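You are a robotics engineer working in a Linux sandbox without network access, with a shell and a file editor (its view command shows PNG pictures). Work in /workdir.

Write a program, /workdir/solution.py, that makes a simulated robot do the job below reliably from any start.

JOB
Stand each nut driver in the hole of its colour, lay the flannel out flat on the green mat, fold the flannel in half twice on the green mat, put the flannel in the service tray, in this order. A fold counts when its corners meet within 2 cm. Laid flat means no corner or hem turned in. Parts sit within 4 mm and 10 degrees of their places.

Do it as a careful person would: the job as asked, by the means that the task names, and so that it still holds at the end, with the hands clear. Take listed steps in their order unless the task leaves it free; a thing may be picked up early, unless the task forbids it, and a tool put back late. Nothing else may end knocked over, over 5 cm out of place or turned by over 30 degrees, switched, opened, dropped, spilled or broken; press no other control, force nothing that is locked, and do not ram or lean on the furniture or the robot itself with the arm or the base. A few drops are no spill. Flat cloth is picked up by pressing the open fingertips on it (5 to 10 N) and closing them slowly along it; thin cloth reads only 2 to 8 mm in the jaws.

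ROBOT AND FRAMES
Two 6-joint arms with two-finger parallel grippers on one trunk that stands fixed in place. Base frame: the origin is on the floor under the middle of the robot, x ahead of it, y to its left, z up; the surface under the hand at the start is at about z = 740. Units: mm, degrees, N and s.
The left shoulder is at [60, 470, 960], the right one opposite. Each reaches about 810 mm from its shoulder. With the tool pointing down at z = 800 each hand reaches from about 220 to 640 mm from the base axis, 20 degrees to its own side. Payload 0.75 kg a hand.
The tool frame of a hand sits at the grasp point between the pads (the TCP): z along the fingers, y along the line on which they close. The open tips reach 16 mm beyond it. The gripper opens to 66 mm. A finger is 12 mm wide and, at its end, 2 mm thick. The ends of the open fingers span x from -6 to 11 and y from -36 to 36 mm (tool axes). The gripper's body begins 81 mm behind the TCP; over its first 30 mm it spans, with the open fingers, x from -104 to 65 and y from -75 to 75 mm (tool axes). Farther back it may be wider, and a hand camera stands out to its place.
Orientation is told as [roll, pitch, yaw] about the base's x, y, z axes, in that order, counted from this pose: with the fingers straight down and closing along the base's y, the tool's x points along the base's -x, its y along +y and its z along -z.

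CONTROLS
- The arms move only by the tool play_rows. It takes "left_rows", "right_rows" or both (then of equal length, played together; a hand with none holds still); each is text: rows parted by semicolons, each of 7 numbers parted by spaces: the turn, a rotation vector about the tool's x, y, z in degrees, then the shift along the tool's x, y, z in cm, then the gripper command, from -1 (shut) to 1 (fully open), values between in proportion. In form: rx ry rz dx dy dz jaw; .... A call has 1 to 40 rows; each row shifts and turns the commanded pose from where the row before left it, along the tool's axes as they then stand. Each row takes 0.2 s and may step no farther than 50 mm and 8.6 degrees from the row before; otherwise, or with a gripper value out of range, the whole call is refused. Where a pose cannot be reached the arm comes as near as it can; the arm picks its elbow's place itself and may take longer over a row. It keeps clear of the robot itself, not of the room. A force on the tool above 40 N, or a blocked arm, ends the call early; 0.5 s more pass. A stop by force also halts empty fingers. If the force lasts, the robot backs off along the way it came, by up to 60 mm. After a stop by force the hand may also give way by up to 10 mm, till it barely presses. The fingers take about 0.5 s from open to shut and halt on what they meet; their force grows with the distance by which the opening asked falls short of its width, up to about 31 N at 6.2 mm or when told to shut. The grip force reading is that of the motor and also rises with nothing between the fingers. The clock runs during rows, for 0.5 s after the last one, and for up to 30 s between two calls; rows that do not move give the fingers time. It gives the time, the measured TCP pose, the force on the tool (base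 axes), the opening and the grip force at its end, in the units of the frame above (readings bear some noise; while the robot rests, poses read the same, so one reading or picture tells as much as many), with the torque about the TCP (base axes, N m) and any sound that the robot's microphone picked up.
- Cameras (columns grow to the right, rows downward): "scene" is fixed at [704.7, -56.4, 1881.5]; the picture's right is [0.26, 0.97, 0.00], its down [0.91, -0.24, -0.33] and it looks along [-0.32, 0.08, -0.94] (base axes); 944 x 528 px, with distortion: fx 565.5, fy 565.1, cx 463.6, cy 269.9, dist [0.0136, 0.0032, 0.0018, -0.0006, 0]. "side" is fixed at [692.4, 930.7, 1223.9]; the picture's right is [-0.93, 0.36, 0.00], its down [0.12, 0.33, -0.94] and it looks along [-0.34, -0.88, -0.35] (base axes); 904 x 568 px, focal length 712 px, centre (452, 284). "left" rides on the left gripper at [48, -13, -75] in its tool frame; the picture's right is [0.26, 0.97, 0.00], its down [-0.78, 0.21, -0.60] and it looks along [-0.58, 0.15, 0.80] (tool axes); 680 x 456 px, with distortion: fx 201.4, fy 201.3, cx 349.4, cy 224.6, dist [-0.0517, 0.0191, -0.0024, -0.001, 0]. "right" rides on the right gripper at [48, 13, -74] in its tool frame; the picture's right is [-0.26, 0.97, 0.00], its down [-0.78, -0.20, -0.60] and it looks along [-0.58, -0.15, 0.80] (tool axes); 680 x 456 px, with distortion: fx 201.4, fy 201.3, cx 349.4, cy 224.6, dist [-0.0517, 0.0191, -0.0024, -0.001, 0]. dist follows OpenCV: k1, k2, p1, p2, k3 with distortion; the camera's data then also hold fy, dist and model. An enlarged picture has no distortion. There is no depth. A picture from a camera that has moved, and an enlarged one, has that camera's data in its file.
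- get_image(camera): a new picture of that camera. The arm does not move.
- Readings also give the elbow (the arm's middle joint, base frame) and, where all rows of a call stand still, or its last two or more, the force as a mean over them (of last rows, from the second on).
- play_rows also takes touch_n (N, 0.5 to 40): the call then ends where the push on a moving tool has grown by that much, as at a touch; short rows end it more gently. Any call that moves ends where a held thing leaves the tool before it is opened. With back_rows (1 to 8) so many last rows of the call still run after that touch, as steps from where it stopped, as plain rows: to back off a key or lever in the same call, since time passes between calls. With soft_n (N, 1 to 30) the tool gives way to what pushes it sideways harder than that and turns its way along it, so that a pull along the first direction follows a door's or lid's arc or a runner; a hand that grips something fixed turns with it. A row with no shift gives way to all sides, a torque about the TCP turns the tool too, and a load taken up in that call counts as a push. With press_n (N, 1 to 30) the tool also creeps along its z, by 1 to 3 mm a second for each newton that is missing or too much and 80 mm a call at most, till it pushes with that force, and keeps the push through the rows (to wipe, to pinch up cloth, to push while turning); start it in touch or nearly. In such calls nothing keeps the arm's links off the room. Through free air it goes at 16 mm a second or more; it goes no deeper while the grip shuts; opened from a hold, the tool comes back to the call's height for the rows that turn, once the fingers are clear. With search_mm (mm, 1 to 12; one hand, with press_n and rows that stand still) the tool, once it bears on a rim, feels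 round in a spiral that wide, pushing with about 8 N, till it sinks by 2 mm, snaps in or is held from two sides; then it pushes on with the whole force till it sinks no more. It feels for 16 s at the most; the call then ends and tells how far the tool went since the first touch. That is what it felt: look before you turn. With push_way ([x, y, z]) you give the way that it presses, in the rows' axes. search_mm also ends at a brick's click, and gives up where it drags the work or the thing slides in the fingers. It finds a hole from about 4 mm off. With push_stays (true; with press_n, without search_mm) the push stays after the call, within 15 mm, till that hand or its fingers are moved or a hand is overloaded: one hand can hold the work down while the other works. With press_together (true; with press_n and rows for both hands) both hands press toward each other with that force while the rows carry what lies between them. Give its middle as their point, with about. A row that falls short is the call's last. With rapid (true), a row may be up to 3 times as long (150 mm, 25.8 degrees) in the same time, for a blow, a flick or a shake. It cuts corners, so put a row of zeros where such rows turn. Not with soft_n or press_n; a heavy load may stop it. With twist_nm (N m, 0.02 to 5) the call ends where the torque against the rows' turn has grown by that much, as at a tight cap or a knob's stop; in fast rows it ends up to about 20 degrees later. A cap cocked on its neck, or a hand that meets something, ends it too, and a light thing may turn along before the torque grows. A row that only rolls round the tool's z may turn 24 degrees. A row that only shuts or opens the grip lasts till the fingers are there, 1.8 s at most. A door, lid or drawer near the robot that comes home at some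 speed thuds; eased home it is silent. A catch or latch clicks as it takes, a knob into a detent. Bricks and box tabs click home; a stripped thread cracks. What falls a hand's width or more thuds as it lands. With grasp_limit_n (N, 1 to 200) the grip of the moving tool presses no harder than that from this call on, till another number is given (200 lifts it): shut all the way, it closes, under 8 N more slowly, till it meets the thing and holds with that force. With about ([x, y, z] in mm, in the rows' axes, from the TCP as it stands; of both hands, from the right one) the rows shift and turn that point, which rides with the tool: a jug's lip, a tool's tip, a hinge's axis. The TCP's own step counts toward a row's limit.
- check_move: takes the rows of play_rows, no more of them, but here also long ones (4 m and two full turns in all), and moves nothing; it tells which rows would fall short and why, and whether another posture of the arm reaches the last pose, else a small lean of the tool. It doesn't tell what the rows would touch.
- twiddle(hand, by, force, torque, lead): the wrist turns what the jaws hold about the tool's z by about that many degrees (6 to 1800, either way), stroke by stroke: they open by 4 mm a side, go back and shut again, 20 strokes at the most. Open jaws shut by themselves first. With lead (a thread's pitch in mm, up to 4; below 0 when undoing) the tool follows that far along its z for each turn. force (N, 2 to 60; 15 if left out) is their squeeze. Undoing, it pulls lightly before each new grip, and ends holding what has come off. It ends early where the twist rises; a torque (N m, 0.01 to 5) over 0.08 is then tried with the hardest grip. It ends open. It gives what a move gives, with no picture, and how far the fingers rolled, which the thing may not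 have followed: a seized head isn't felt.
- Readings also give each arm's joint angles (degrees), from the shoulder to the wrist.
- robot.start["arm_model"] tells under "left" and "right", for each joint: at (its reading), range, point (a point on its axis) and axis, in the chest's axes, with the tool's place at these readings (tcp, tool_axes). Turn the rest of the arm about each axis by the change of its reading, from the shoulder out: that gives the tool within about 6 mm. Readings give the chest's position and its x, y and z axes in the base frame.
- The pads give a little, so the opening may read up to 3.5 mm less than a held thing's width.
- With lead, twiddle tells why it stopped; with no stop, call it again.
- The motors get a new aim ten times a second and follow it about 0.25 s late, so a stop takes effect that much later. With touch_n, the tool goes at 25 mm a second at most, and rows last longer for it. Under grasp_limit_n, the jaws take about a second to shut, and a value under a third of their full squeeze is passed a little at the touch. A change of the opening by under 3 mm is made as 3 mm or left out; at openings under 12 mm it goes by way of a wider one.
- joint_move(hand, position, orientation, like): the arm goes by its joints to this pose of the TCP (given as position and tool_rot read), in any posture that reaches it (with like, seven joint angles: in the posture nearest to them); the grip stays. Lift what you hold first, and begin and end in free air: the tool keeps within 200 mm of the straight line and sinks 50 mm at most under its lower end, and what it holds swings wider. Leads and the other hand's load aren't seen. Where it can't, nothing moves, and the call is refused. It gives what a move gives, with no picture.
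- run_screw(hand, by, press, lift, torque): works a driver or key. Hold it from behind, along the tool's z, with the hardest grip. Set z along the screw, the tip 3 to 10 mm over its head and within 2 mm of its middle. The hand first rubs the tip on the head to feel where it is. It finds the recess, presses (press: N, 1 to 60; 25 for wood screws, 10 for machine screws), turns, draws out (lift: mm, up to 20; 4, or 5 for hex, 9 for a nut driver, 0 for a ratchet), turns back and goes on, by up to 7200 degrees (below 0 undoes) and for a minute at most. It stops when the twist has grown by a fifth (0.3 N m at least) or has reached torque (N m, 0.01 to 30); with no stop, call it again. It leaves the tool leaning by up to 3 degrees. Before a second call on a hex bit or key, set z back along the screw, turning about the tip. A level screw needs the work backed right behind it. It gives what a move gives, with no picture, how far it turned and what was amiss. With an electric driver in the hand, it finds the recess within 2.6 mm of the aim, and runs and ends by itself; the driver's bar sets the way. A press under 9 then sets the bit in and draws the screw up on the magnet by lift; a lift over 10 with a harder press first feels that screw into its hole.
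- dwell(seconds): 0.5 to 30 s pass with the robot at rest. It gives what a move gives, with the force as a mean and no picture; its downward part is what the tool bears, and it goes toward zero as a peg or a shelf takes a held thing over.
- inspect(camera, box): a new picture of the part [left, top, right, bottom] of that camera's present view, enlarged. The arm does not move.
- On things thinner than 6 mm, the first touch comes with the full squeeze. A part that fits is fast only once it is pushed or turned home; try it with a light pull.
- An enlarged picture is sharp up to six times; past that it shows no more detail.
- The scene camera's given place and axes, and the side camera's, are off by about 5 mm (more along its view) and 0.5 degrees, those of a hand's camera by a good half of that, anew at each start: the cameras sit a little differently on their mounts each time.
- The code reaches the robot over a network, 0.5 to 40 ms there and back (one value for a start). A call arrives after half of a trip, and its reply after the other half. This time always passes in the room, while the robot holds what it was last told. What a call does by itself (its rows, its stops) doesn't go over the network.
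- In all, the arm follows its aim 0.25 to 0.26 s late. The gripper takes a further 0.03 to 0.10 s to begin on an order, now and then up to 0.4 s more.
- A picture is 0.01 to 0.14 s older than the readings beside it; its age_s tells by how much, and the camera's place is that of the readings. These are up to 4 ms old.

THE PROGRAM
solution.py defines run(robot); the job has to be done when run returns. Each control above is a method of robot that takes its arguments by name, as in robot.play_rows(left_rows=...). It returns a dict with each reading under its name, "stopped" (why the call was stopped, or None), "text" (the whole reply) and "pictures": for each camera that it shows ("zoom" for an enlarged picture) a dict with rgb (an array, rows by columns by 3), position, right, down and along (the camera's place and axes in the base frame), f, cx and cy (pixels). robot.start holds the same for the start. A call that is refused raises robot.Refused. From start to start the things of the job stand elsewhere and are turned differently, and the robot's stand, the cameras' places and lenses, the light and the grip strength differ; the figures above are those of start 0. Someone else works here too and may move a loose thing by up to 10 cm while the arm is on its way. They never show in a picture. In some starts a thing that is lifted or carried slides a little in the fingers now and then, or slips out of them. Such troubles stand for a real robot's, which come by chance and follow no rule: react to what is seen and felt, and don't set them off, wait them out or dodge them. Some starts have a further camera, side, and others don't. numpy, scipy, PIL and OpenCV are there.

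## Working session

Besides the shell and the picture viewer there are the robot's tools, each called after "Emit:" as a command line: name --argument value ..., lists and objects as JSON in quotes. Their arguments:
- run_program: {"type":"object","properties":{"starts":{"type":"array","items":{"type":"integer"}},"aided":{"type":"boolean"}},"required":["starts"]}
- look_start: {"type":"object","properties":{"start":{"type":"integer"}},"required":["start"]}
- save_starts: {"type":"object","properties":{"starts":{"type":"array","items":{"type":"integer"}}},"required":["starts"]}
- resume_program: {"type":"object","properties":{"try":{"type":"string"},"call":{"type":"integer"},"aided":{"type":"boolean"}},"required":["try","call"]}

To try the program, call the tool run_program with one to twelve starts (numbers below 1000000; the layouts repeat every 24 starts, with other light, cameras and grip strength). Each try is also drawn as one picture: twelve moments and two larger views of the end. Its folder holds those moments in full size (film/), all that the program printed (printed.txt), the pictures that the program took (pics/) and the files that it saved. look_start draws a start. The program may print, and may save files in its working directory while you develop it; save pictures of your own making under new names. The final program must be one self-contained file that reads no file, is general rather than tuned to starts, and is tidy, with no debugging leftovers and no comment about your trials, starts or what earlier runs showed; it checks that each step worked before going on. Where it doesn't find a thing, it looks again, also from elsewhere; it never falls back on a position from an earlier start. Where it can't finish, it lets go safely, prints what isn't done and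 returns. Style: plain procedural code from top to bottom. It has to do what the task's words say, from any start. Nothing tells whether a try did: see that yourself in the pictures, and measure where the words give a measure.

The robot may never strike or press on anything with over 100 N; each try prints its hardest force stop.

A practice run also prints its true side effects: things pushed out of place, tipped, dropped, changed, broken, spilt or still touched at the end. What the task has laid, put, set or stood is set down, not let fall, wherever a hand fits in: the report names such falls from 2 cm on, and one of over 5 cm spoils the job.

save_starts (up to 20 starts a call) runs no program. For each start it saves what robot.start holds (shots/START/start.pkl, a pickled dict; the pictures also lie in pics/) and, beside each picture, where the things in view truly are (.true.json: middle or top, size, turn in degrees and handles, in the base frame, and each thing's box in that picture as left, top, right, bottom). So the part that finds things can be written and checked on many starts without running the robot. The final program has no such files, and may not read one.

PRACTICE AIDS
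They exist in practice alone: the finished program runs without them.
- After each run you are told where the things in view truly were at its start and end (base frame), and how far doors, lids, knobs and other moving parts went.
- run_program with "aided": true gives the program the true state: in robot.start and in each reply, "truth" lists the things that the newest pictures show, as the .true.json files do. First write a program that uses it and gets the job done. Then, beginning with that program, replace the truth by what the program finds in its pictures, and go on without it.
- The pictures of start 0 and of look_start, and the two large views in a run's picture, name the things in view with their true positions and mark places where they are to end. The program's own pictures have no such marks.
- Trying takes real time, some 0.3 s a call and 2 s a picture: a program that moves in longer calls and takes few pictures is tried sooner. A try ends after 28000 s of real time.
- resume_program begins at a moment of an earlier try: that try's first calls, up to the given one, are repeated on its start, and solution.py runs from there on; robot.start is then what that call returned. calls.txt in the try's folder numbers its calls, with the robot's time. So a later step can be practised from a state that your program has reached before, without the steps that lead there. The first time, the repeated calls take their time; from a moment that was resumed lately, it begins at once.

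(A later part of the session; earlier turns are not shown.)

```bash
cd /workdir; cat src/j_cloth_moves.py
```

```text
# ---------------------------------------------------------------- handling the flannel

PINCH_OPENING, SWEEP_OPENING, HANDS_APART = 38.0, 44.0, 235.0
PATS = np.array([[26, 26], [9, 30], [30, 9], [9, 9]])  # how far from a corner, along both its edges


class Mishap(Trouble):
    """The flannel was missed or lost, and has to be looked at afresh."""


def reaching(hand, place, twist, least=0):
    """The posture at a place with the fingers leaning outward no more than is needed, or None."""
    for lean in range(least, 100, 2):
        axes = tool_axes(bearing(hand, place), lean) @ about_z(-twist)
        for q in postures(hand, place, axes, TIP, 1):
            if q[2] > 36 and abs(q[3]) < 90:
                return q
    return None


def reach_at(hand, height):
    """How far from its shoulder a hand can carry the flannel at a height above the mat."""
    for radius in range(min(810, int(700 + height)), 500, -5):
        if reaching(hand, at_height(SHOULDER[hand][:2] + [radius, 0], TABLE_Z + height), 0) is not None:
            break
    return radius - 5.0


def yaw_of(hand):
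    """Where the hand would face if its lean away from the shoulder were taken out."""
    place, axes = aimed_at(hand)
    side = at_height(across(direction(bearing(hand, place))), 0)
    return bearing(hand, place) + np.degrees(np.arctan2(side @ -axes[:, 0], side @ axes[:, 1]))


def holds_cloth(hand):
    return 0.7 < width(hand) < 25


def carry(paths):
    """Follow paths with the flannel. The fingers hardly feel it, so only the next look tells whether it was lost."""
    for _ in range(4):
        stopped = follow(paths)
        if not stopped or all(np.abs(path[-1] - S.reading[hand]).max() < 4 for hand, path in paths.items()):
            return
        if "left the tool" not in stopped:
            break
        done = np.argmin(sum(length(np.array(path) - S.reading[hand]) for hand, path in paths.items()))
        paths = {hand: path[done + 1:] or path[-1:] for hand, path in paths.items()}
        for hand in paths:
            anchor(hand)
    raise Mishap(stopped)


def glide(stations, yaws=None, step=26.0):
    """Carry the flannel through stations, each with a place for every hand, leaning as the reach needs."""
    routes = {hand: np.array([aimed_at(hand)[0]] + [station[hand] for station in stations]) for hand in stations[0]}
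    run = np.r_[0, np.cumsum(np.max([length(np.diff(places, axis=0)) for places in routes.values()], 0) + 1e-6)]
    first = {hand: yaw_of(hand) for hand in routes}
    spin = {hand: wrap(yaws[hand] - first[hand]) if yaws else 0.0 for hand in routes}
    count = int(max(run[-1] / step, *(abs(angle) / 7 for angle in spin.values()))) + 1
    paths = {}
    for hand, places in routes.items():
        q, paths[hand] = S.goal[hand], []
        for share in np.arange(1, count + 1) / count:
            place = np.array([np.interp(share * run[-1], run, places[:, i]) for i in range(3)])
            twist = np.clip(first[hand] + share * spin[hand] - bearing(hand, place), -150, 150)
            ideal, axes = reaching(hand, place, twist), tool_pose(hand, q)[1]
            turn = np.zeros(3) if ideal is None else turn_of(axes.T @ tool_pose(hand, ideal)[1])
            q = solve_near(hand, place, axes @ turned(turn * min(1.0, 14.0 / (length(turn) + 1e-9))), q)
            paths[hand].append(q)
    carry(paths)


def above_mat(place, height):
    return at_height(place, TABLE_Z + height)


def abreast(left, span, height, way=None):
    """A station with the left hand over a place and the right hand a span from it, by default along the mat."""
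    way = S.mat[2] - 90 if way is None else way
    return {"left": above_mat(left, height), "right": above_mat(left[:2] + span * direction(way), height)}


def span_of(where=now_at):
    return length(where("left")[0] - where("right")[0])


def hang_up(left, height, yaws):
    """Raise the flannel that both hands hold, till it hangs between them along the mat."""
    start, gap = aimed_at("left")[0], aimed_at("right")[0] - aimed_at("left")[0]
    span, way = max(length(gap) - 20, HANDS_APART), heading(gap)
    glide([abreast(start[:2] + share ** 2 * (left - start[:2]), span, 60 + np.sqrt(share) * (height - 60),
                   way + share * wrap(S.mat[2] - 90 - way)) for share in (0.1, 0.3, 0.5, 0.75, 1)], yaws)


def stretch():
    """Part the hands till the flannel holds them back; returns the span at which it is just straight."""
    left = aimed_at("left")[0]
    slack = np.clip(span_of(aimed_at) - span_of(), -4, 4)
    while span_of(aimed_at) - span_of() < slack + 8:
        if span_of() > LONG_SIDE + 45:
            raise Mishap("the flannel does not hang between the hands")
        glide([abreast(left, span_of(aimed_at) + 13, left[2] - TABLE_Z)])
    log("SPAN", span_of()); snap()  # DEV
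    return span_of()


def tipped(axes, toward, angle):
    """These axes, turned so that the fingertips point more toward a heading."""
    return turned(angle * at_height(direction(toward - 90), 0)) @ axes


def low_pose(hand, spots, yaw, toward=0.0, tilt=0.0, ground=TABLE_Z, least=0):
    """The least lean with which the fingertips can touch the ground at these spots, or None."""
    outward = 1 if abs(wrap(yaw - bearing(hand, spots[0]))) <= 90 else -1
    for lean in range(least, 50, 4):
        axes = tipped(tool_axes(yaw, outward * lean), toward, tilt)
        options = [[q for q in postures(hand, at_height(spot, ground - 6), axes, TIP, 1)
                    if q[2] > 34 and abs(q[3]) < 100 and headroom(hand, q, ground=TABLE_Z - 20) > 0] for spot in spots]
        if all(options):
            return SimpleNamespace(hand=hand, spot=spots[0], yaw=yaw, lean=lean, axes=axes, posture=options[0][0])
    return None


def facing(hand, place, line_heading):
    """Of the two ways along a line, the one that leads away from the shoulder."""
    return bearing(hand, place) + wrap(line_heading - bearing(hand, place), 180)


def plan_pinch(hand, cloth, target, shun=()):
    """Where and how both fingers can press on the cloth nearest to a target; None if out of reach."""
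    grid = target + np.stack(np.mgrid[-60:61:2, -60:61:2], -1).reshape(-1, 2)
    grid = grid[within(S.mat, (-MAT_HALF, MAT_HALF), grid, -3)]
    feet = np.array([[x, y] for x in (-5, 5) for y in (-PINCH_OPENING / 2 - 1.5, PINCH_OPENING / 2 + 1.5)])
    plans = []
    for turn in np.arange(-90, 90, 7.5) if len(grid) else []:
        yaw = bearing(hand, target) + turn
        cramped = value_at(cloth, cloth.depth, grid[:, None] + from_frame(np.array([0, 0, yaw]), feet)).min(1) < 4
        plan = not cramped.all() and low_pose(hand, [grid[np.argmin(length(grid - target) + 1000 * cramped)]], yaw)
        if plan and arms_apart(hand, plan.posture) > 38:
            plan.cost = length(plan.spot - target) + 0.25 * plan.lean + 0.04 * abs(turn)
            plan.cost += sum(max(0.0, 20 - 0.5 * abs(wrap(yaw - failed, 180))) for failed in shun)
            plans.append(plan)
    return min(plans, key=lambda plan: plan.cost, default=None)


def plan_sweep(hand, edge, inward, yaw=None, least=0, tilt=5.0, opening=SWEEP_OPENING):
    """How one finger, on the mat before an edge, can sweep all layers up against the other; None if out of reach."""
    spots = [edge + inset * direction(inward) for inset in (opening / 2 - 6, opening - 6)]
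    plan = low_pose(hand, spots, facing(hand, edge, inward + 90) if yaw is None else yaw, inward, tilt, least=least)
    if plan:
        plan.inward, plan.opening = inward, opening
    return plan


def hover(plans, cloth, opening, top):
    """Bring the open fingers over their spots; returns whether the flannel still lies as it was seen."""
    for plan in plans:
        travel(plan.hand, line(plan.hand, plan.posture, above_mat(plan.spot, top + 20))[-1], opening, TABLE_Z + top + 80)
    settle([plan.hand for plan in plans], 2.0)
    return lies_as_before(cloth)


def close_on_cloth(plans, paths, openings, press, regrips=0):
    """Shut the fingers while they press on the mat and follow their paths, and lift them; returns whether that went through.

    The grip stays weak where the last bit of the order is left out; only opening a little cures that.
    """
    down = list(unit(sum(plan.axes.T @ -UP for plan in plans)))
    stopped = follow(paths, openings, press_n=press, push_way=down)
    if stopped and "left the tool" in stopped:
        stopped = follow({hand: path[-4:] for hand, path in paths.items()}, 0.0, press_n=press, push_way=down)
    if stopped:
        log("CLOSE STOPPED")  # DEV
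        let_go(list(paths), openings[0])
        return False
    for _ in range(regrips):
        weak = [hand for hand in paths if S.last[hand + "_grasp_force"] < 12 and width(hand) < 5]
        if weak:
            follow({hand: [S.goal[hand]] * 4 for hand in weak}, [10, 0, 0, 0], press_n=4.0, push_way=down)
    log("GRIP", [(plan.hand, int(plan.yaw), plan.lean, plan.spot, now_at(plan.hand)[0], width(plan.hand)) for plan in plans])  # DEV
    draw_off({hand: 38 * UP for hand in paths}, 9)
    for hand in paths:
        anchor(hand)
    log("HELD", "sweep" if hasattr(plans[0], "inward") else "pinch", [(width(hand), int(S.last[hand + "_grasp_force"])) for hand in paths])  # DEV
    return True


def pinch(plan, cloth, top):
    """Pinch up a ridge of the top layer; returns whether that worked."""
    if not hover([plan], cloth, PINCH_OPENING, top):
        return False
    move(plan.hand, above_mat(plan.spot, 2), plan.axes, step=7)
    openings = PINCH_OPENING * np.r_[1, np.linspace(1, 0, 6), 0]
    return close_on_cloth([plan], {plan.hand: [S.goal[plan.hand]] * 8}, openings, 7.0) and holds_cloth(plan.hand)


def sweep(plans, cloth):
    """Take an edge, with all its layers, between the fingers; returns whether that worked."""
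    opening, paths = plans[0].opening, {}
    shares = np.r_[0, 0, np.linspace(0, 0.7, 8), 1, 1, 1, 1]
    if not hover(plans, cloth, opening, 20.0):
        return False
    follow({plan.hand: line(plan.hand, S.goal[plan.hand], above_mat(plan.spot, 4), count=6) for plan in plans})
    for plan in plans:
        q, paths[plan.hand] = S.goal[plan.hand], []
        for share in shares:
            place = above_mat(plan.spot + share * opening / 2 * direction(plan.inward), 4)
            q = solve_near(plan.hand, place, tipped(plan.axes, plan.inward, 6.0 * share ** 1.5), q)
            paths[plan.hand].append(q)
    if not close_on_cloth(plans, paths, opening * (1 - shares), 4.0, 3):
        return False
    if min(width(hand) for hand in paths) < 0.4:
        log("SWEEP MISSED"); tipsnap(half=60)  # DEV
        draw_off({hand: -20 * UP for hand in paths}, 9)
        leave_edge(list(paths))
        return False
    return True


def draw_off(shifts, step):
    follow({hand: line(hand, S.goal[hand], aimed_at(hand)[0] + shift, step=step) for hand, shift in shifts.items()})


def slide(cloth, spots, shift, turn=0.0):
    """Press both fingertips on the flannel at the first spot in reach, slide it along the mat, and then turn it."""
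    spots = np.array(spots)[value_at(cloth, cloth.depth, spots) > 42]
    plans = (low_pose(hand, [spot, spot + shift], bearing(hand, spot + shift) - turn / 2) for spot in spots for hand in HANDS[::-1])
    plan = next(filter(None, plans), None)
    log("slide", shift, turn, plan and (plan.hand, plan.spot, plan.lean))  # DEV
    if plan and hover([plan], cloth, FULLY_OPEN, 25.0):
        hand, end = plan.hand, above_mat(plan.spot + shift + 6 * unit(shift), 4)
        move(hand, above_mat(plan.spot, 4), step=7)
        path = [S.goal[hand]] * 3 + line(hand, S.goal[hand], end, step=8)
        for angle in np.linspace(0, turn, int(abs(turn) / 6) + 1)[1:]:
            path.append(solve_near(hand, end, about_z(angle) @ plan.axes, path[-1]))
        follow({hand: path}, press_n=3.0, push_way=list(plan.axes.T @ -UP))
        draw_off({hand: 60 * UP}, 12)


def let_go(hands, opening=30.0):
    """Open the fingers where they are and draw them up out of the cloth."""
    set_opening(hands, opening)
    draw_off({hand: 60 * UP for hand in hands}, 15)


def lead_edge(ends, way, height, tilt, least=0, hands=HANDS):
    """Lead a held edge to these places, the hands tipped forward along a heading as far as their reach allows."""
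    poses = {}
    for hand, end in zip(hands, ends):
        yaw = yaw_of(hand) + wrap(way + 90 - yaw_of(hand), 180)
        options = (low_pose(hand, [end[:2]], yaw, way + 180, less, TABLE_Z + height + 2, least) for less in range(tilt, -41, -5))
        pose = next(filter(None, options), None)
        poses[hand] = (above_mat(end, height), pose.axes if pose else None)
        log("lead edge", hand, end, height, pose and pose.lean, pose and pose.axes[:, 2] * 10)  # DEV
    count = max(len(line(hand, S.goal[hand], *poses[hand], step=14)) for hand in hands)
    carry({hand: line(hand, S.goal[hand], *poses[hand], count=count) for hand in hands})


def leave_edge(hands=HANDS):
    """Open the fingers while they rise, so that the edge springs flat."""
    follow({hand: line(hand, S.goal[hand], aimed_at(hand)[0] + 12 * UP, count=5) for hand in hands}, [12, 24, 40, 56, 64])
    draw_off({hand: 30 * UP for hand in hands}, 12)


def pat_down(cloth, ways, least=0):
    """Pat the corners that lie farthest along two headings, so that the creases of the grips lie flat."""
    paths = {}
    for hand, way in zip(HANDS, ways):
        spots = outermost(cloth, way) - PATS @ [direction(way - 45), direction(way + 45)]
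        path = [reaching(hand, above_mat(spots[0], -4), 0, least)]
        if path[0] is not None:
            for spot in spots:
                for height in (36, 36, 24, 12, 3, -4, -4, -4, 10, 24, 36):
                    path += line(hand, path[-1], above_mat(spot, height), count=1)
            travel(hand, path[1], 0.0, TABLE_Z + 100)
            paths[hand] = path[1:] + line(hand, path[-1], above_mat(spots[-1], 70), count=2)
    if paths:
        settle(list(paths), 2.0)
        follow(paths)
    set_opening(HANDS, 30.0)


def put_down():
    """After a mishap, lower whatever may still hang in the fingers on to the mat and let it go."""
    hands = [hand for hand in HANDS if S.opening[hand] == 0]
    spots = from_frame(S.mat, np.linspace([-40, 0], [-150, 190], 20))
    for _ in range(2):
        try:
            for hand in hands:
                anchor(hand)
            if hands and max(aimed_at(hand)[0][2] for hand in hands) > TABLE_Z + 70:
                spot = spots[np.argmax(distance_from(hands[0], spots) < 730)]
                if len(hands) == 2:
                    spot = from_frame(S.mat, np.maximum(to_frame(S.mat, spot), [-200, HANDS_APART / 2]))
                stations = (abreast(spot, HANDS_APART * (len(hands) - 1), height) for height in (300, 60))
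                glide([{hand: station[hand] for hand in hands} for station in stations])
            break
        except Mishap:
            continue
    let_go(hands or HANDS)
```

```bash
cd /workdir; cat src/k_spreading.py
```

```text
# ---------------------------------------------------------------- spreading the flannel
# Hung from a corner, the flannel has a stretch of its far hem level, next to the far end of a long edge.
# Stretched between these two, it hangs flat, with the other long edge free.

HANGING_Z = 1390.0
FLAP = 36.0  # how far a held edge lies beyond the fingertips when it is put down
HANG = SHORT_SIDE - FLAP  # from the fingertips down to the free edge, held by a long edge


def take_corner(cloth, useless):
    """With the right hand, pinch the flannel where it looks most like a true corner, but not near a useless place."""
    failed = []
    for _ in range(5):
        plans = []
        for corner in cloth.corners + [SimpleNamespace(place=cloth.middle, likeness=-0.5)]:
            plan = plan_pinch("right", cloth, corner.place, failed)
            if plan:
                worth = corner.likeness + length(corner.place - cloth.middle) / 800 - plan.cost / 100
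                plans.append((worth - (useless is not None and length(plan.spot - useless) < 110), plan))
        if not plans:
            break
        log("take worth %.2f cost %.0f" % (max(w for w, _ in plans), max(plans, key=lambda rated: rated[0])[1].cost))  # DEV
        plan = max(plans, key=lambda rated: rated[0])[1]
        if pinch(plan, cloth, 75.0 if cloth.share < 0.35 else 35.0):
            return
        let_go(["right"])
        cloth, failed = look_at_cloth(), failed + [plan.yaw]
    raise Mishap("the right hand could not pinch the flannel")


def hanging_spot():
    """A spot well inside the mat over which both hands can work."""
    local = np.stack(np.mgrid[-110:1:10, -110:201:10], -1).reshape(-1, 2)
    spots = from_frame(S.mat, local)
    return spots[np.argmin(distance_from("right", spots) + 3 * (distance_from("left", spots) - 720).clip(0)
                           + 2 * (330 - spots[:, 0]).clip(0) + (local - [-20, 0]) ** 2 @ [0.01, 0.004])]


def pointing(hand, place, lean, twist):
    """The posture at a place with the fingers leaning away from the shoulder, or None."""
    options = postures(hand, place, tool_axes(bearing(hand, place), lean) @ about_z(-twist), TIP, 1)
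    return next((q for q in options if abs(q[3]) < 90 and q[2] > 28), None)


def roll_to(hand, angle):
    """Turn the wrist's last joint, and let the flannel come to rest."""
    q = np.r_[S.goal[hand][:5], angle]
    carry({hand: list(np.linspace(S.goal[hand], q, int(abs(angle - S.goal[hand][5]) / 8) + 2)) + [q] * 4})


def sight_hem(stands, steepest):
    """Look from both stands of the left hand for the best spot on a level hem; None unless it is seen twice."""
    top, cameras, found = now_at("right")[0], [take_picture("left")], None
    facing = bearing("left", top)
    for _ in range(4):
        stands.reverse()
        follow({"left": line("left", S.goal["left"], *tool_pose("left", stands[0], TIP), step=20) + [stands[0]]})
        cameras.append(take_picture("left"))
        spots = [spot for spot in hem_spots(sorted(cameras[-2:], key=lambda camera: camera["position"][2]), top, facing)
                 if spot.slope < steepest and abs(spot.slant) < 35 and spot.contrast > 0.4 and 285 < spot.depth < 395]
        before, found = found, min(spots, key=lambda spot: spot.depth + spot.slope + 0.2 * abs(spot.slant), default=None)
        if found is None:
            return None
        log("hem", found.place, "depth %.0f slope %.0f slant %.0f contrast %.1f" % (found.depth, found.slope, found.slant, found.contrast))  # DEV
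        if before and min(length(spot.place - before.place) for spot in spots) < 5:
            return found
    return None


def grip_hem(spot):
    """From below, get the left hand's fingers round a hanging hem and shut them; returns whether they hold it."""
    forward = at_height(direction(bearing("left", spot.place)), 0)
    options = (pointing("left", spot.place + 8 * (forward + UP), lean, 90) for lean in range(135, 109, -5))
    q = next((q for q in options if q is not None), None)
    if q is None:
        return False
    place, axes = tool_pose("left", q, TIP)
    before = line("left", q, place - 65 * axes[:, 2])[-1]
    follow({"left": swing("left", S.goal["left"], before)}, 44.0)
    settle(["left"], 2.0)
    move("left", place, axes, step=14)
    set_opening(["left"], 0.0, 3)
    move("left", place - 45 * forward, step=14)
    log("HELD hem", holds_cloth("left"), width("left"), "lean %.0f" % np.degrees(np.arccos(-axes[2, 2]))); snap(); take_picture("left")  # DEV
    return holds_cloth("left")


def catch_hem():
    """Hang the flannel from the right hand and turn it till the left hand can take its level hem."""
    spot = hanging_spot()
    top, facing = at_height(spot, HANGING_Z), bearing("left", spot)
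    roll = 160.0 * np.sign(S.goal["right"][5])
    glide([{"right": above_mat(aimed_at("right")[0], 200)}, {"right": top}], {"right": bearing("right", spot) - 0.9 * roll})
    stands = [pointing("left", at_height(spot - 200 * direction(facing), HANGING_Z - depth), 97, 0) for depth in (400, 350)]
    travel("left", stands[0], FULLY_OPEN, 930)
    settle(["left"], 4.0)
    for turn, share in enumerate(np.r_[1:-1.1:-0.25, -0.6:1.1:0.4]):
        roll_to("right", share * roll)
        hem = sight_hem(stands, 12 if turn < 9 else 22)
        if hem and grip_hem(hem):
            return True
        if hem:
            move("left", aimed_at("left")[0] - at_height(50 * direction(facing), 30), opening=FULLY_OPEN)
            follow({"left": swing("left", S.goal["left"], stands[0])})
    snap()  # DEV
    return False


def trail_out():
    """Draw the flannel that hangs from the right hand along the mat, so that its lowest corner lies bare; returns where it lets go."""
    park(["left"], mat_corners(10))
    start, end = from_frame(S.mat, [[-20, 130], [-40, -170]])
    start = end + unit(start - end) * min(300, 300 - (distance_from("right", start) - 640))
    glide([{"right": above_mat(start, 500)}, {"right": above_mat(0.8 * start + 0.2 * end, 420)}, {"right": above_mat(end, 130)}])
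    let_go(["right"])
    return end


def farthest_left(height, side):
    """How far along the mat the left hand can carry the flannel at a height."""
    xs = np.arange(-200.0, 241.0, 4.0)
    reached = distance_from("left", from_frame(S.mat, np.c_[xs, np.full(len(xs), side)])) < reach_at("left", height)
    return xs[reached].max(initial=xs[0])


def home_corner():
    """Where on the mat the flannel's near left corner is to lie: the nearer the left shoulder, the farther the mat is."""
    far = distance_from("left", S.mat)
    return np.array([max(np.interp(far, [700, 860], [-168, -186]), 250 - S.mat[0]), np.interp(far, [720, 860], [196, 222])])


def lay_away(span, side, height=HANG + 16):
    """Lay the flannel that hangs roughly by a long edge down away from the robot, so that its free edge lies nearest."""
    start = max(230 - S.mat[0], -205)
    while farthest_left(110, side) < start + 225:
        side += 5
    run = min(290.0, farthest_left(110, side) - start)
    station = lambda x, height: abreast(from_frame(S.mat, [start + x, side]), span, height)
    glide([station(10, height + 40), station(0, height)])
    set_opening(HANDS, 0.0, 4)
    glide([station(200, height - 100)], step=36)
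    glide([station(run, 110)], step=18)
    let_go(HANDS)


def open_up(cloth, useless):
    """Get a long edge of the flannel to lie on the near side of the mat; failing that, returns where the useless grip lies."""
    take_corner(cloth, useless)
    if not catch_hem():
        return trail_out()
    end = abreast(from_frame(S.mat, [-100, home_corner()[1] - 35]), 290, 390)
    halfway = {hand: (aimed_at(hand)[0] + end[hand]) / 2 for hand in HANDS}
    halfway["right"] += 60 * unit(halfway["right"] - halfway["left"])
    glide([halfway, end])
    span = stretch() - 6
    lay_away(span, home_corner()[1] - 18 + min(span - 382, 0), HANG)
    return None


def plan_hem_grip(hand, grip, tilt):
    plans = (plan_sweep(hand, grip.place, grip.inward, tilt=each) for each in (tilt, 0.5))
    return to_frame(S.mat, grip.place)[0] > 9 - MAT_HALF[0] and next(filter(None, plans), None)


def take_near_side(cloth):
    """Slide the ends of the near side to where the hands can take them, and take them; returns the grips and their plans."""
    tilts = [1.5, 4.5]
    for _ in range(6):
        grips = near_grips(cloth)
        if not grips:
            break
        plans = [plan_hem_grip(hand, grips[hand], tilts[0]) for hand in HANDS]
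        if all(plans) and sweep(plans, cloth):
            return grips, plans
        if all(plans):
            tilts.reverse()
        else:
            hand = HANDS[bool(plans[0])]
            place = to_frame(S.mat, grips[hand].place)
            goal = [max(280 - S.mat[0], -175), home_corner()[1] - grips[hand].beyond if hand == "left" else place[1]]
            inward = unit(cloth.middle - grips[hand].place)
            slide(cloth, grips[hand].place + np.arange(40, 200, 5)[:, None] * inward, from_frame(S.mat, goal) - grips[hand].place)
        cloth = look_at_cloth()
    raise Mishap("the near side of the flannel is out of reach")


def lift_edge(cloth):
    """Take the near side by its ends and stretch it in the air along the mat; returns the span, and where the left hand is."""
    grips, plans = take_near_side(cloth)
    side = home_corner()[1] - grips["left"].beyond
    hang_up(from_frame(S.mat, [-90, side]), HANG + 62, {plan.hand: S.mat[2] + plan.yaw - plan.inward for plan in plans})
    return stretch(), side


def fling(stroke):
    """Draw the hanging flannel back, swing it forward, and lower it just as its free edge has swung farthest."""
    course = [(share * stroke, 0) for share in [0.33, 0.78] + [1] * 10 + [0.5, 0]] + [(0, 5), (0, 45), (25, 75), (50, 100)]
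    back = at_height(direction(S.mat[2] + 180), 0)
    carry({hand: [line(hand, S.goal[hand], aimed_at(hand)[0] + x * back - drop * UP)[-1] for x, drop in course] for hand in HANDS})


def lay_out(span, side, flung):
    """Lay the flannel that hangs by a long edge flat toward the robot. Flung, it lands farther than the hands reach."""
    station = lambda x, height: abreast(from_frame(S.mat, [x, side]), span, height)
    run = HANG + (-5 if flung else 45)
    far = min(home_corner()[0] + FLAP + run, farthest_left(HANG + 25, side))
    near = max(far - run, 212 - S.mat[0])
    glide([station(far, HANG + 44)])
    settle(HANDS, 5.0)
    log("LAY OUT flung", flung, "far %.0f near %.0f short %.0f" % (far, near, near - far + run))  # DEV
    if flung or near > far - run + 15:
        fling(80.0 if near < far - run + 15 else 98.0)
    else:
        glide([station(far - 5, HANG + 18), station(far - 45, HANG - 14)], step=18)
    glide([station(near + 55, 62)], step=18)
    lead_edge(station(near, 0).values(), S.mat[2] + 180, 19, 20)
    leave_edge()


def shift_on_to_mat(cloth):
    """The least shift that brings the spread flannel wholly on to the mat. Its near edge may hang over the table's."""
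    corners = to_frame(S.mat, four_corners(cloth))
    if corners[:2, 0].min() < -MAT_HALF[0] - 12:
        corners[:2, 0] = corners[2:, 0] - SHORT_SIDE
    low, high = np.array([max(-188, 238 - S.mat[0]), 3 - MAT_HALF[1]]), MAT_HALF - 3
    return about_z(S.mat[2])[:2, :2] @ np.clip(0, low - corners.min(0), high - corners.max(0))


def smooth_out(cloth):
    """Slide the flannel that has been laid out on to the mat, and pat its near corners; returns how it then lies."""
    for _ in range(3):
        shift = shift_on_to_mat(cloth)
        if length(shift) < 6 or cloth.share < 0.7:
            break
        slide(cloth, cloth.middle + np.arange(130, -1, -10)[:, None] * unit(shift), shift + 5 * unit(shift))
        cloth = look_at_cloth()
    if 0.7 < unevenness(cloth) < 1.8:
        pat_down(cloth, (S.mat[2] + 135, S.mat[2] + 225))
        cloth = look_at_cloth()
    return cloth


def spread_flannel(folded):
    """Get the flannel flat on the mat, a long edge toward the robot; returns how it lies."""
    laid_out, layings, layouts, useless = False, 0, 0, None
    for _ in range(30):
        cloth = look_at_cloth()
        save_state("round%d" % S.count)  # DEV
        if laid_out or unevenness(cloth) < 1.8:
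            cloth = smooth_out(cloth)
            if unevenness(cloth) < 1 and length(shift_on_to_mat(cloth)) < 10:
                return cloth
        try:
            grips = near_grips(cloth)
            log("GRIPS", [(g.place, int(g.inward), int(g.beyond)) for g in grips.values()], grips and side_is_straight(cloth, grips))  # DEV
            if layings < 6 and not folded and grips and side_is_straight(cloth, grips):
                # A hem that is turned under comes out only when it hangs free, so the edges take turns.
                laid_out = not laid_out and length(grips["left"].place - grips["right"].place) > LONG_SIDE - 77
                layings, layouts = layings + 1, layouts + laid_out
                log("DO", "lay_out" if laid_out else "lay_away")  # DEV
                span, side = lift_edge(cloth)
                if laid_out:
                    lay_out(span, side, layouts % 2 == 1)
                else:
                    lay_away(span, side)
            else:
                laid_out, layings, folded = False, 0, False
                log("DO open_up")  # DEV
                useless = open_up(cloth, useless)
        except Mishap as mishap:
            log("MISHAP", mishap)  # DEV
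            laid_out = False
            put_down()
    raise Trouble("the flannel could not be laid flat")
```

```bash
cd /workdir; cat src/l_folding.py src/m_stowing.py
```

```text
# ---------------------------------------------------------------- folding the flannel
# Each fold: the length of the edge that is carried over, the depth of the result, how far from the
# corners the hands take hold, how far they lean apart, and how far to the right they put the edge down.

FIRST_FOLD = SimpleNamespace(size=LONG_SIDE, depth=165.0, insets=np.array([[24.0], [-24.0]]), lean=0, tilt=1.5, flap=35.0, aside=4.0)
SECOND_FOLD = SimpleNamespace(size=165.0, depth=193.0, insets=np.array([[28.0], [-18.0]]), lean=32, tilt=5.0, flap=33.0, aside=0.0)


def far_edge(way, size):
    """The left and the right corner of the edge that lies farthest along a heading."""
    cloth = cloth_on_table()
    describe(cloth)  # DEV
    corners = cloth and np.array([outermost(cloth, way + side) for side in (45, -45)])
    if cloth is None or abs(length(corners[1] - corners[0]) - size) > 22:
        raise Mishap("the far edge of the flannel is not to be seen")
    return corners


def take_near_edge(cloth, fold):
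    """Take the edge that faces the robot by both its ends, the hands facing each other."""
    for attempt in range(4):
        near_left, near_right, far_right, far_left = four_corners(cloth)
        way = heading(far_left + far_right - near_left - near_right)
        edges = [near_left, near_right] + fold.insets * unit(near_right - near_left)
        plans = [plan_sweep(hand, edge, way, way + turn, fold.lean + 2 * attempt, fold.tilt + 2 * (attempt % 2))
                 for hand, edge, turn in zip(HANDS, edges, (-90, 90))]
        if not all(plans):
            break
        if sweep(plans, cloth):
            tipsnap(half=60)  # DEV
            return
        cloth = look_at_cloth()
    raise Mishap("the near edge could not be taken")


def draw_near(fold):
    """Raise the held edge over the near side of the mat till the far edge is in reach; returns that edge's corners."""
    held, wanted = np.array([aimed_at(hand)[0][:2] for hand in HANDS]), fold.depth - 195
    side = min(to_frame(S.mat, held[0])[1], 185.0)
    reached = lambda x, tilt: low_pose("left", [from_frame(S.mat, [x - FLAP + 9, side])], S.mat[2] - 90,
                                       S.mat[2] + 180, tilt, TABLE_Z + 20, fold.lean)
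    while side < 196 and not reached(wanted, 5):
        side += 4
    while wanted > fold.depth - 239 and not reached(wanted, -10):
        wanted -= 4
    ends = from_frame(S.mat, [max(-205, 205 - S.mat[0]), side] - np.array([[0, 0], [0, length(held[1] - held[0])]]))
    height = fold.depth - 26
    lead_edge((held + ends) / 2, S.mat[2], 0.6 * height, 0, fold.lean)
    for _ in range(4):
        lead_edge(ends, S.mat[2], height, 0, fold.lean)
        corners = far_edge(S.mat[2], fold.size)
        beyond = to_frame(S.mat, corners)[:, 0].min() - wanted
        log("beyond", beyond, height)  # DEV
        if beyond < 10:
            break
        height += beyond
    return corners


def depths_of(cloth, corners, way):
    """At both corners of the far edge, how far it is back to the fold; None if too much of that is hidden."""
    lanes, steps = np.linspace(0.08, 0.92, 22), np.arange(-30.0, 270.0)
    starts, back = corners[0] + lanes[:, None] * (corners[1] - corners[0]), -direction(way)
    inside = value_at(cloth, cloth.mask, starts[:, None] + steps[:, None] * back) > 0.5
    ends = np.stack([steps[inside.argmax(1)], steps[::-1][inside[:, ::-1].argmax(1)]], -1)
    beyond = starts[:, None] + (ends + [-7, 7])[..., None] * back
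    seen = (value_at(cloth, cloth.ground.astype(np.float32), beyond) > 0.5).all(1) & inside.any(1)
    if seen.sum() < 4:
        return None
    eye = camera_at("scene")["position"]
    depths = np.ptp(ends, axis=1) + 1 - 5 * np.abs((eye[:2] - beyond[:, 1]) @ back) / (eye[2] - TABLE_Z)
    log("DEPTHS", np.where(seen, depths, 0).round().astype(int))  # DEV
    return np.polyval(np.polyfit(lanes[seen], depths[seen], int(np.ptp(lanes[seen]) > 0.35)), [0.08, 0.92])


def lay_over(fold):
    """Lead the held edge over to the far one; returns the heading of that move.

    How much cloth the fingers hold varies, so the fold is rolled to its place by sight while the edge is still high.
    """
    span, corners, flaps = span_of(aimed_at), draw_near(fold), np.full((2, 1), fold.flap)

    def lead(short, height, tilt):
        way = heading(corners[1] - corners[0]) + 90
        ends = corners.mean(0) + (fold.insets.mean() + fold.aside + np.array([[-span], [span]]) / 2) * direction(way - 90)
        lead_edge(ends - (flaps + short) * direction(way), way, height, tilt, fold.lean)
        return way

    for short, height in ((fold.depth - 30, fold.depth - 22), (90, 110)):
        corners = far_edge(lead(short, height, 0), fold.size)
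    for _ in range(3):
        way, cloth = lead(42, 66, 10), cloth_on_table()
        describe(cloth)  # DEV
        depths = cloth and depths_of(cloth, corners, way)
        log("ROLL", depths, flaps.ravel()); gaps("high", way, fold)  # DEV
        if depths is None or depths.max() < fold.depth + 2:
            break
        flaps = np.maximum(flaps - np.clip(1.8 * (depths[:, None] - fold.depth), 0, 16), 4)
    lead(10, 30, 20)
    return lead(0, 19, 20)


def fold_over(cloth, fold):
    """Carry the near edge over to the far one; returns how the flannel then lies."""
    take_near_edge(cloth, fold)
    way = lay_over(fold)
    gaps("lowered", way, fold)  # DEV
    leave_edge()
    cloth = look_at_cloth()
    gaps("released", way, fold)  # DEV
    pat_down(cloth, (way + 45, way - 45), fold.lean)
    cloth = look_at_cloth()
    gaps("patted", way, fold); log("SIDES", sides_of(four_corners(cloth))); corner_snaps(cloth, way, fold); save_state("fold%d" % (1 + (fold is SECOND_FOLD)))  # DEV
    if not is_folded(cloth, way, fold):
        raise Mishap("the corners of a fold do not meet")
    return cloth


def is_folded(cloth, way, fold):
    """Whether the outline is as small as it can only be where the corners meet."""
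    corners = np.array([outermost(cloth, way + side) for side in (135, 225, 315, 45)])
    sides, depths = sides_of(corners), depths_of(cloth, corners[:1:-1], way)
    log("FOLDED?", sides, depths, "share %.3f" % cloth.share)  # DEV
    return depths is not None and depths.max() < fold.depth + 16 and np.abs(sides - [fold.size, fold.depth] * 2).max() < 24


def strip_axis(strip):
    """The middle of a strip's left or near end, and the heading from there to its other end."""
    corners = four_corners(strip)
    middles = (corners + np.roll(corners, -1, 0)) / 2
    axes = np.roll(middles, 2, 0) - middles
    side = np.argmax(length(axes) + 10 * unit(axes) @ direction(S.mat[2] - 45))
    return middles[side], heading(axes[side])


def turn_strip(strip, pivot=75.0, lever=215.0):
    """Press on the once folded flannel with both hands, and swing its right end away from the robot."""
    last = from_frame(S.mat, [max(-183, 235 - S.mat[0]) + pivot, min(125, -40 - S.mat[1])])
    wanted = S.mat[2]
    while distance_from("right", last + lever * direction(wanted)) > 700:
        wanted -= 3
    for _ in range(3):
        end, way = strip_axis(strip)
        first, turn = end + pivot * direction(way), wrap(wanted - way)
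        log("turn", first, last, way, turn)  # DEV
        if abs(turn) < 14 and length(last - first) < 40:
            break
        paths, shares = {hand: [] for hand in HANDS}, np.linspace(0, 1, int(max(abs(turn) / 3.3, length(last - first) / 10)) + 2)
        for share in shares:
            spot = first + share * (last - first) + np.sin(np.pi * share) * turn / 3.6 * direction(S.mat[2] - 35)
            places = spot, spot + (lever + 8 * min(1, 8 * share)) * direction(way + share * turn)
            for hand, place in zip(HANDS, places):
                q = reaching(hand, above_mat(place, -10), 0.8 * turn * (share - 0.5), 24)
                if q is None:
                    raise Mishap("the folded flannel is out of reach")
                paths[hand].append(line(hand, q, above_mat(place, 2))[-1])
        for hand in HANDS:
            travel(hand, line(hand, paths[hand][0], tool_pose(hand, paths[hand][0], TIP)[0] + 30 * UP)[-1], 0.0, TABLE_Z + 100)
        settle(HANDS, 2.5)
        if lies_as_before(strip):
            follow({hand: line(hand, S.goal[hand], *tool_pose(hand, paths[hand][0], TIP), count=4) for hand in HANDS})
            follow({hand: paths[hand][:1] * 3 + paths[hand] for hand in HANDS}, press_n=3.0)
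            draw_off({hand: 60 * UP for hand in HANDS}, 12)
        strip = look_at_cloth()
        gaps("turned", S.mat[2] + 90, FIRST_FOLD); log("TURNED", to_frame(S.mat, four_corners(strip)).astype(int).tolist()); save_state("turned")  # DEV
    return strip


def fold_flannel():
    """Lay the flannel flat and fold it twice; where a fold goes wrong, begin afresh."""
    for attempt in range(6):
        cloth = spread_flannel(attempt > 0)
        save_state("flat")  # DEV
        try:
            return fold_over(turn_strip(fold_over(cloth, FIRST_FOLD)), SECOND_FOLD)
        except Mishap as mishap:
            log("MISHAP fold", mishap)  # DEV
            put_down()
    raise Trouble("the folds did not meet")


# ---------------------------------------------------------------- putting the flannel in the tray
# Picked up from the mat, the layers slide on each other. So the flannel is taken by its last fold only
# where that fold juts out and a finger can get under it: at the table's edge, and on the tray's wall.

TABLE_EDGE = -253.0  # in the mat's y
OVERHANG, BITE = 38.0, 26.0


def last_fold(packet, expected):
    """The middle of the last fold, which lies opposite the striped hems, and the heading from those hems to it."""
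    corners = four_corners(packet)
    middles = (corners + np.roll(corners, -1, 0)) / 2
    ways, scores = unit(np.roll(middles, 2, 0) - middles), []
    for middle, way in zip(middles, ways):
        band = middle + np.arange(-60, 61, 4)[:, None, None] * across(way) + np.arange(12, 45, 2)[:, None] * way
        scores.append(value_at(packet, packet.stripes, band).max(1).mean() + 0.3 * way @ direction(expected))
    side = np.argmax(scores)
    log("striped", np.array(scores) * 10, "depth", length(middles[side - 2] - middles[side]))  # DEV
    return middles[side] + (SECOND_FOLD.depth - 4) * ways[side], heading(ways[side])


def take_fold(hand, fold, way, low, level, tilt):
    """Bring one finger up under a fold that juts out along a heading, and shut the other on it."""
    axes = tipped(tool_axes(S.mat[2] + wrap(way + 90 - S.mat[2], 180)), way + 180, tilt)
    toe = lambda opening: TIP + [0, -np.sign(axes[2, 1]) * opening / 2, 0]
    place = lambda inset, height: above_mat(fold - inset * direction(way), height)
    options = [q for q in postures(hand, place(-15, low), axes, toe(FULLY_OPEN), 1) if q[4] > 0]
    if not options:
        raise Trouble("the folded flannel is out of reach")
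    travel(hand, options[0], FULLY_OPEN, TABLE_Z + 130)
    settle([hand], 2.0, toe(FULLY_OPEN))
    move(hand, place(BITE, low), axes, toe(FULLY_OPEN), step=10)
    tipsnap([hand], 60)  # DEV
    move(hand, place(BITE, level), axes, toe(FULLY_OPEN), step=7)
    tipsnap([hand], 60)  # DEV
    openings, path = np.r_[np.linspace(FULLY_OPEN, 16, 7), 0, 0, 0], [S.goal[hand]]
    for opening in openings:
        path.append(solve_near(hand, place(BITE, level + 6 - opening / 11), axes, path[-1], toe(opening)))
    follow({hand: path[1:]}, openings)
    log("HELD fold", width(hand), S.last[hand + "_grasp_force"]); gaps("held", way + 180); tipsnap([hand], 60)  # DEV
    if not holds_cloth(hand):
        set_opening([hand], FULLY_OPEN)
        move(hand, place(-25, level), axes, toe(FULLY_OPEN), step=12)
    return holds_cloth(hand)


def draw_on_to_wall(fold, way):
    """With the right hand, draw the flannel round by its fold, and leave that on the tray's wall."""
    if take_fold("right", fold, way, -30, 0, 62):
        start = to_frame(S.mat, aimed_at("right")[0])
        move("right", above_mat(from_frame(S.mat, start + [0, 25]), 55), tool_axes(yaw_of("right")), step=10)
        for x, y, turn in ((50, 25, 30), (100, 55, 65), (125, 115, 105), (115, 200, 150), (85, 300, 180)):
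            glide([{"right": above_mat(from_frame(S.mat, start + [x, y]), 55)}], {"right": way + 90 + turn}, 18)
        ends = from_frame(S.tray, [[x, TRAY_INSIDE[0][1] + OVERHANG - BITE] for x in range(-150, -216, -5)])
        end = next((end for end in ends if distance_from("right", end) < reach_at("right", 62) - 8), ends[-1])
        glide([{"right": above_mat(end - 150 * direction(S.tray[2] + 90), 55)}, {"right": above_mat(end, 62)}], step=18)
        gaps("wall", way); snap()  # DEV
        leave_edge(["right"])


def draw_into_tray(fold, way):
    """With the left hand, take the fold from the tray's wall, and draw the flannel on to the floor."""
    if take_fold("left", fold, way, 16, 38, 58):
        lane, way = np.mean(TRAY_INSIDE, 0)[0] - 4, S.tray[2] + 90
        for y, height, tilt in ((-70, 52, 45), (30, 50, 35), (65, 28, 30)):
            lead_edge([from_frame(S.tray, [lane, y])], way, height, tilt, hands=["left"])
            gaps("drag", way + 180); snap()  # DEV
        leave_edge(["left"])


def stow_flannel():
    middle, way = S.mat[:2], S.mat[2] + 180
    for _ in range(10):
        packet = look_at_cloth(middle=middle)
        log("PACKET", sides_of(four_corners(packet))); save_state("packet%d" % S.count); snap()  # DEV
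        fold, way = last_fold(packet, way)
        log("FOLD AT", to_frame(S.mat, fold), way); gaps("look", way + 180)  # DEV
        if within(S.tray, TRAY_INSIDE, packet.outline, 3).all():
            corner_snaps(packet, way + 180, SECOND_FOLD)  # DEV
            return
        turn, goal = wrap(S.mat[2] - 90 - way), from_frame(S.mat, [max(-110, 320 - S.mat[0]), TABLE_EDGE - OVERHANG])
        if within(S.tray, TRAY_INSIDE, fold, -10):
            draw_into_tray(fold, way)
        elif abs(turn) > 20:
            slide(packet, [packet.middle], goal + 170 * direction(S.mat[2] + 90) - packet.middle, 1.03 * turn)
            way += turn
        elif abs(to_frame(S.mat, fold)[1] - TABLE_EDGE + OVERHANG) > 7:
            slide(packet, [packet.middle], goal - fold, turn)
        else:
            draw_on_to_wall(fold, way)
            middle, way = from_frame(S.mat, [0, 200]), way + 180
    raise Trouble("the folded flannel could not be brought into the tray")
```

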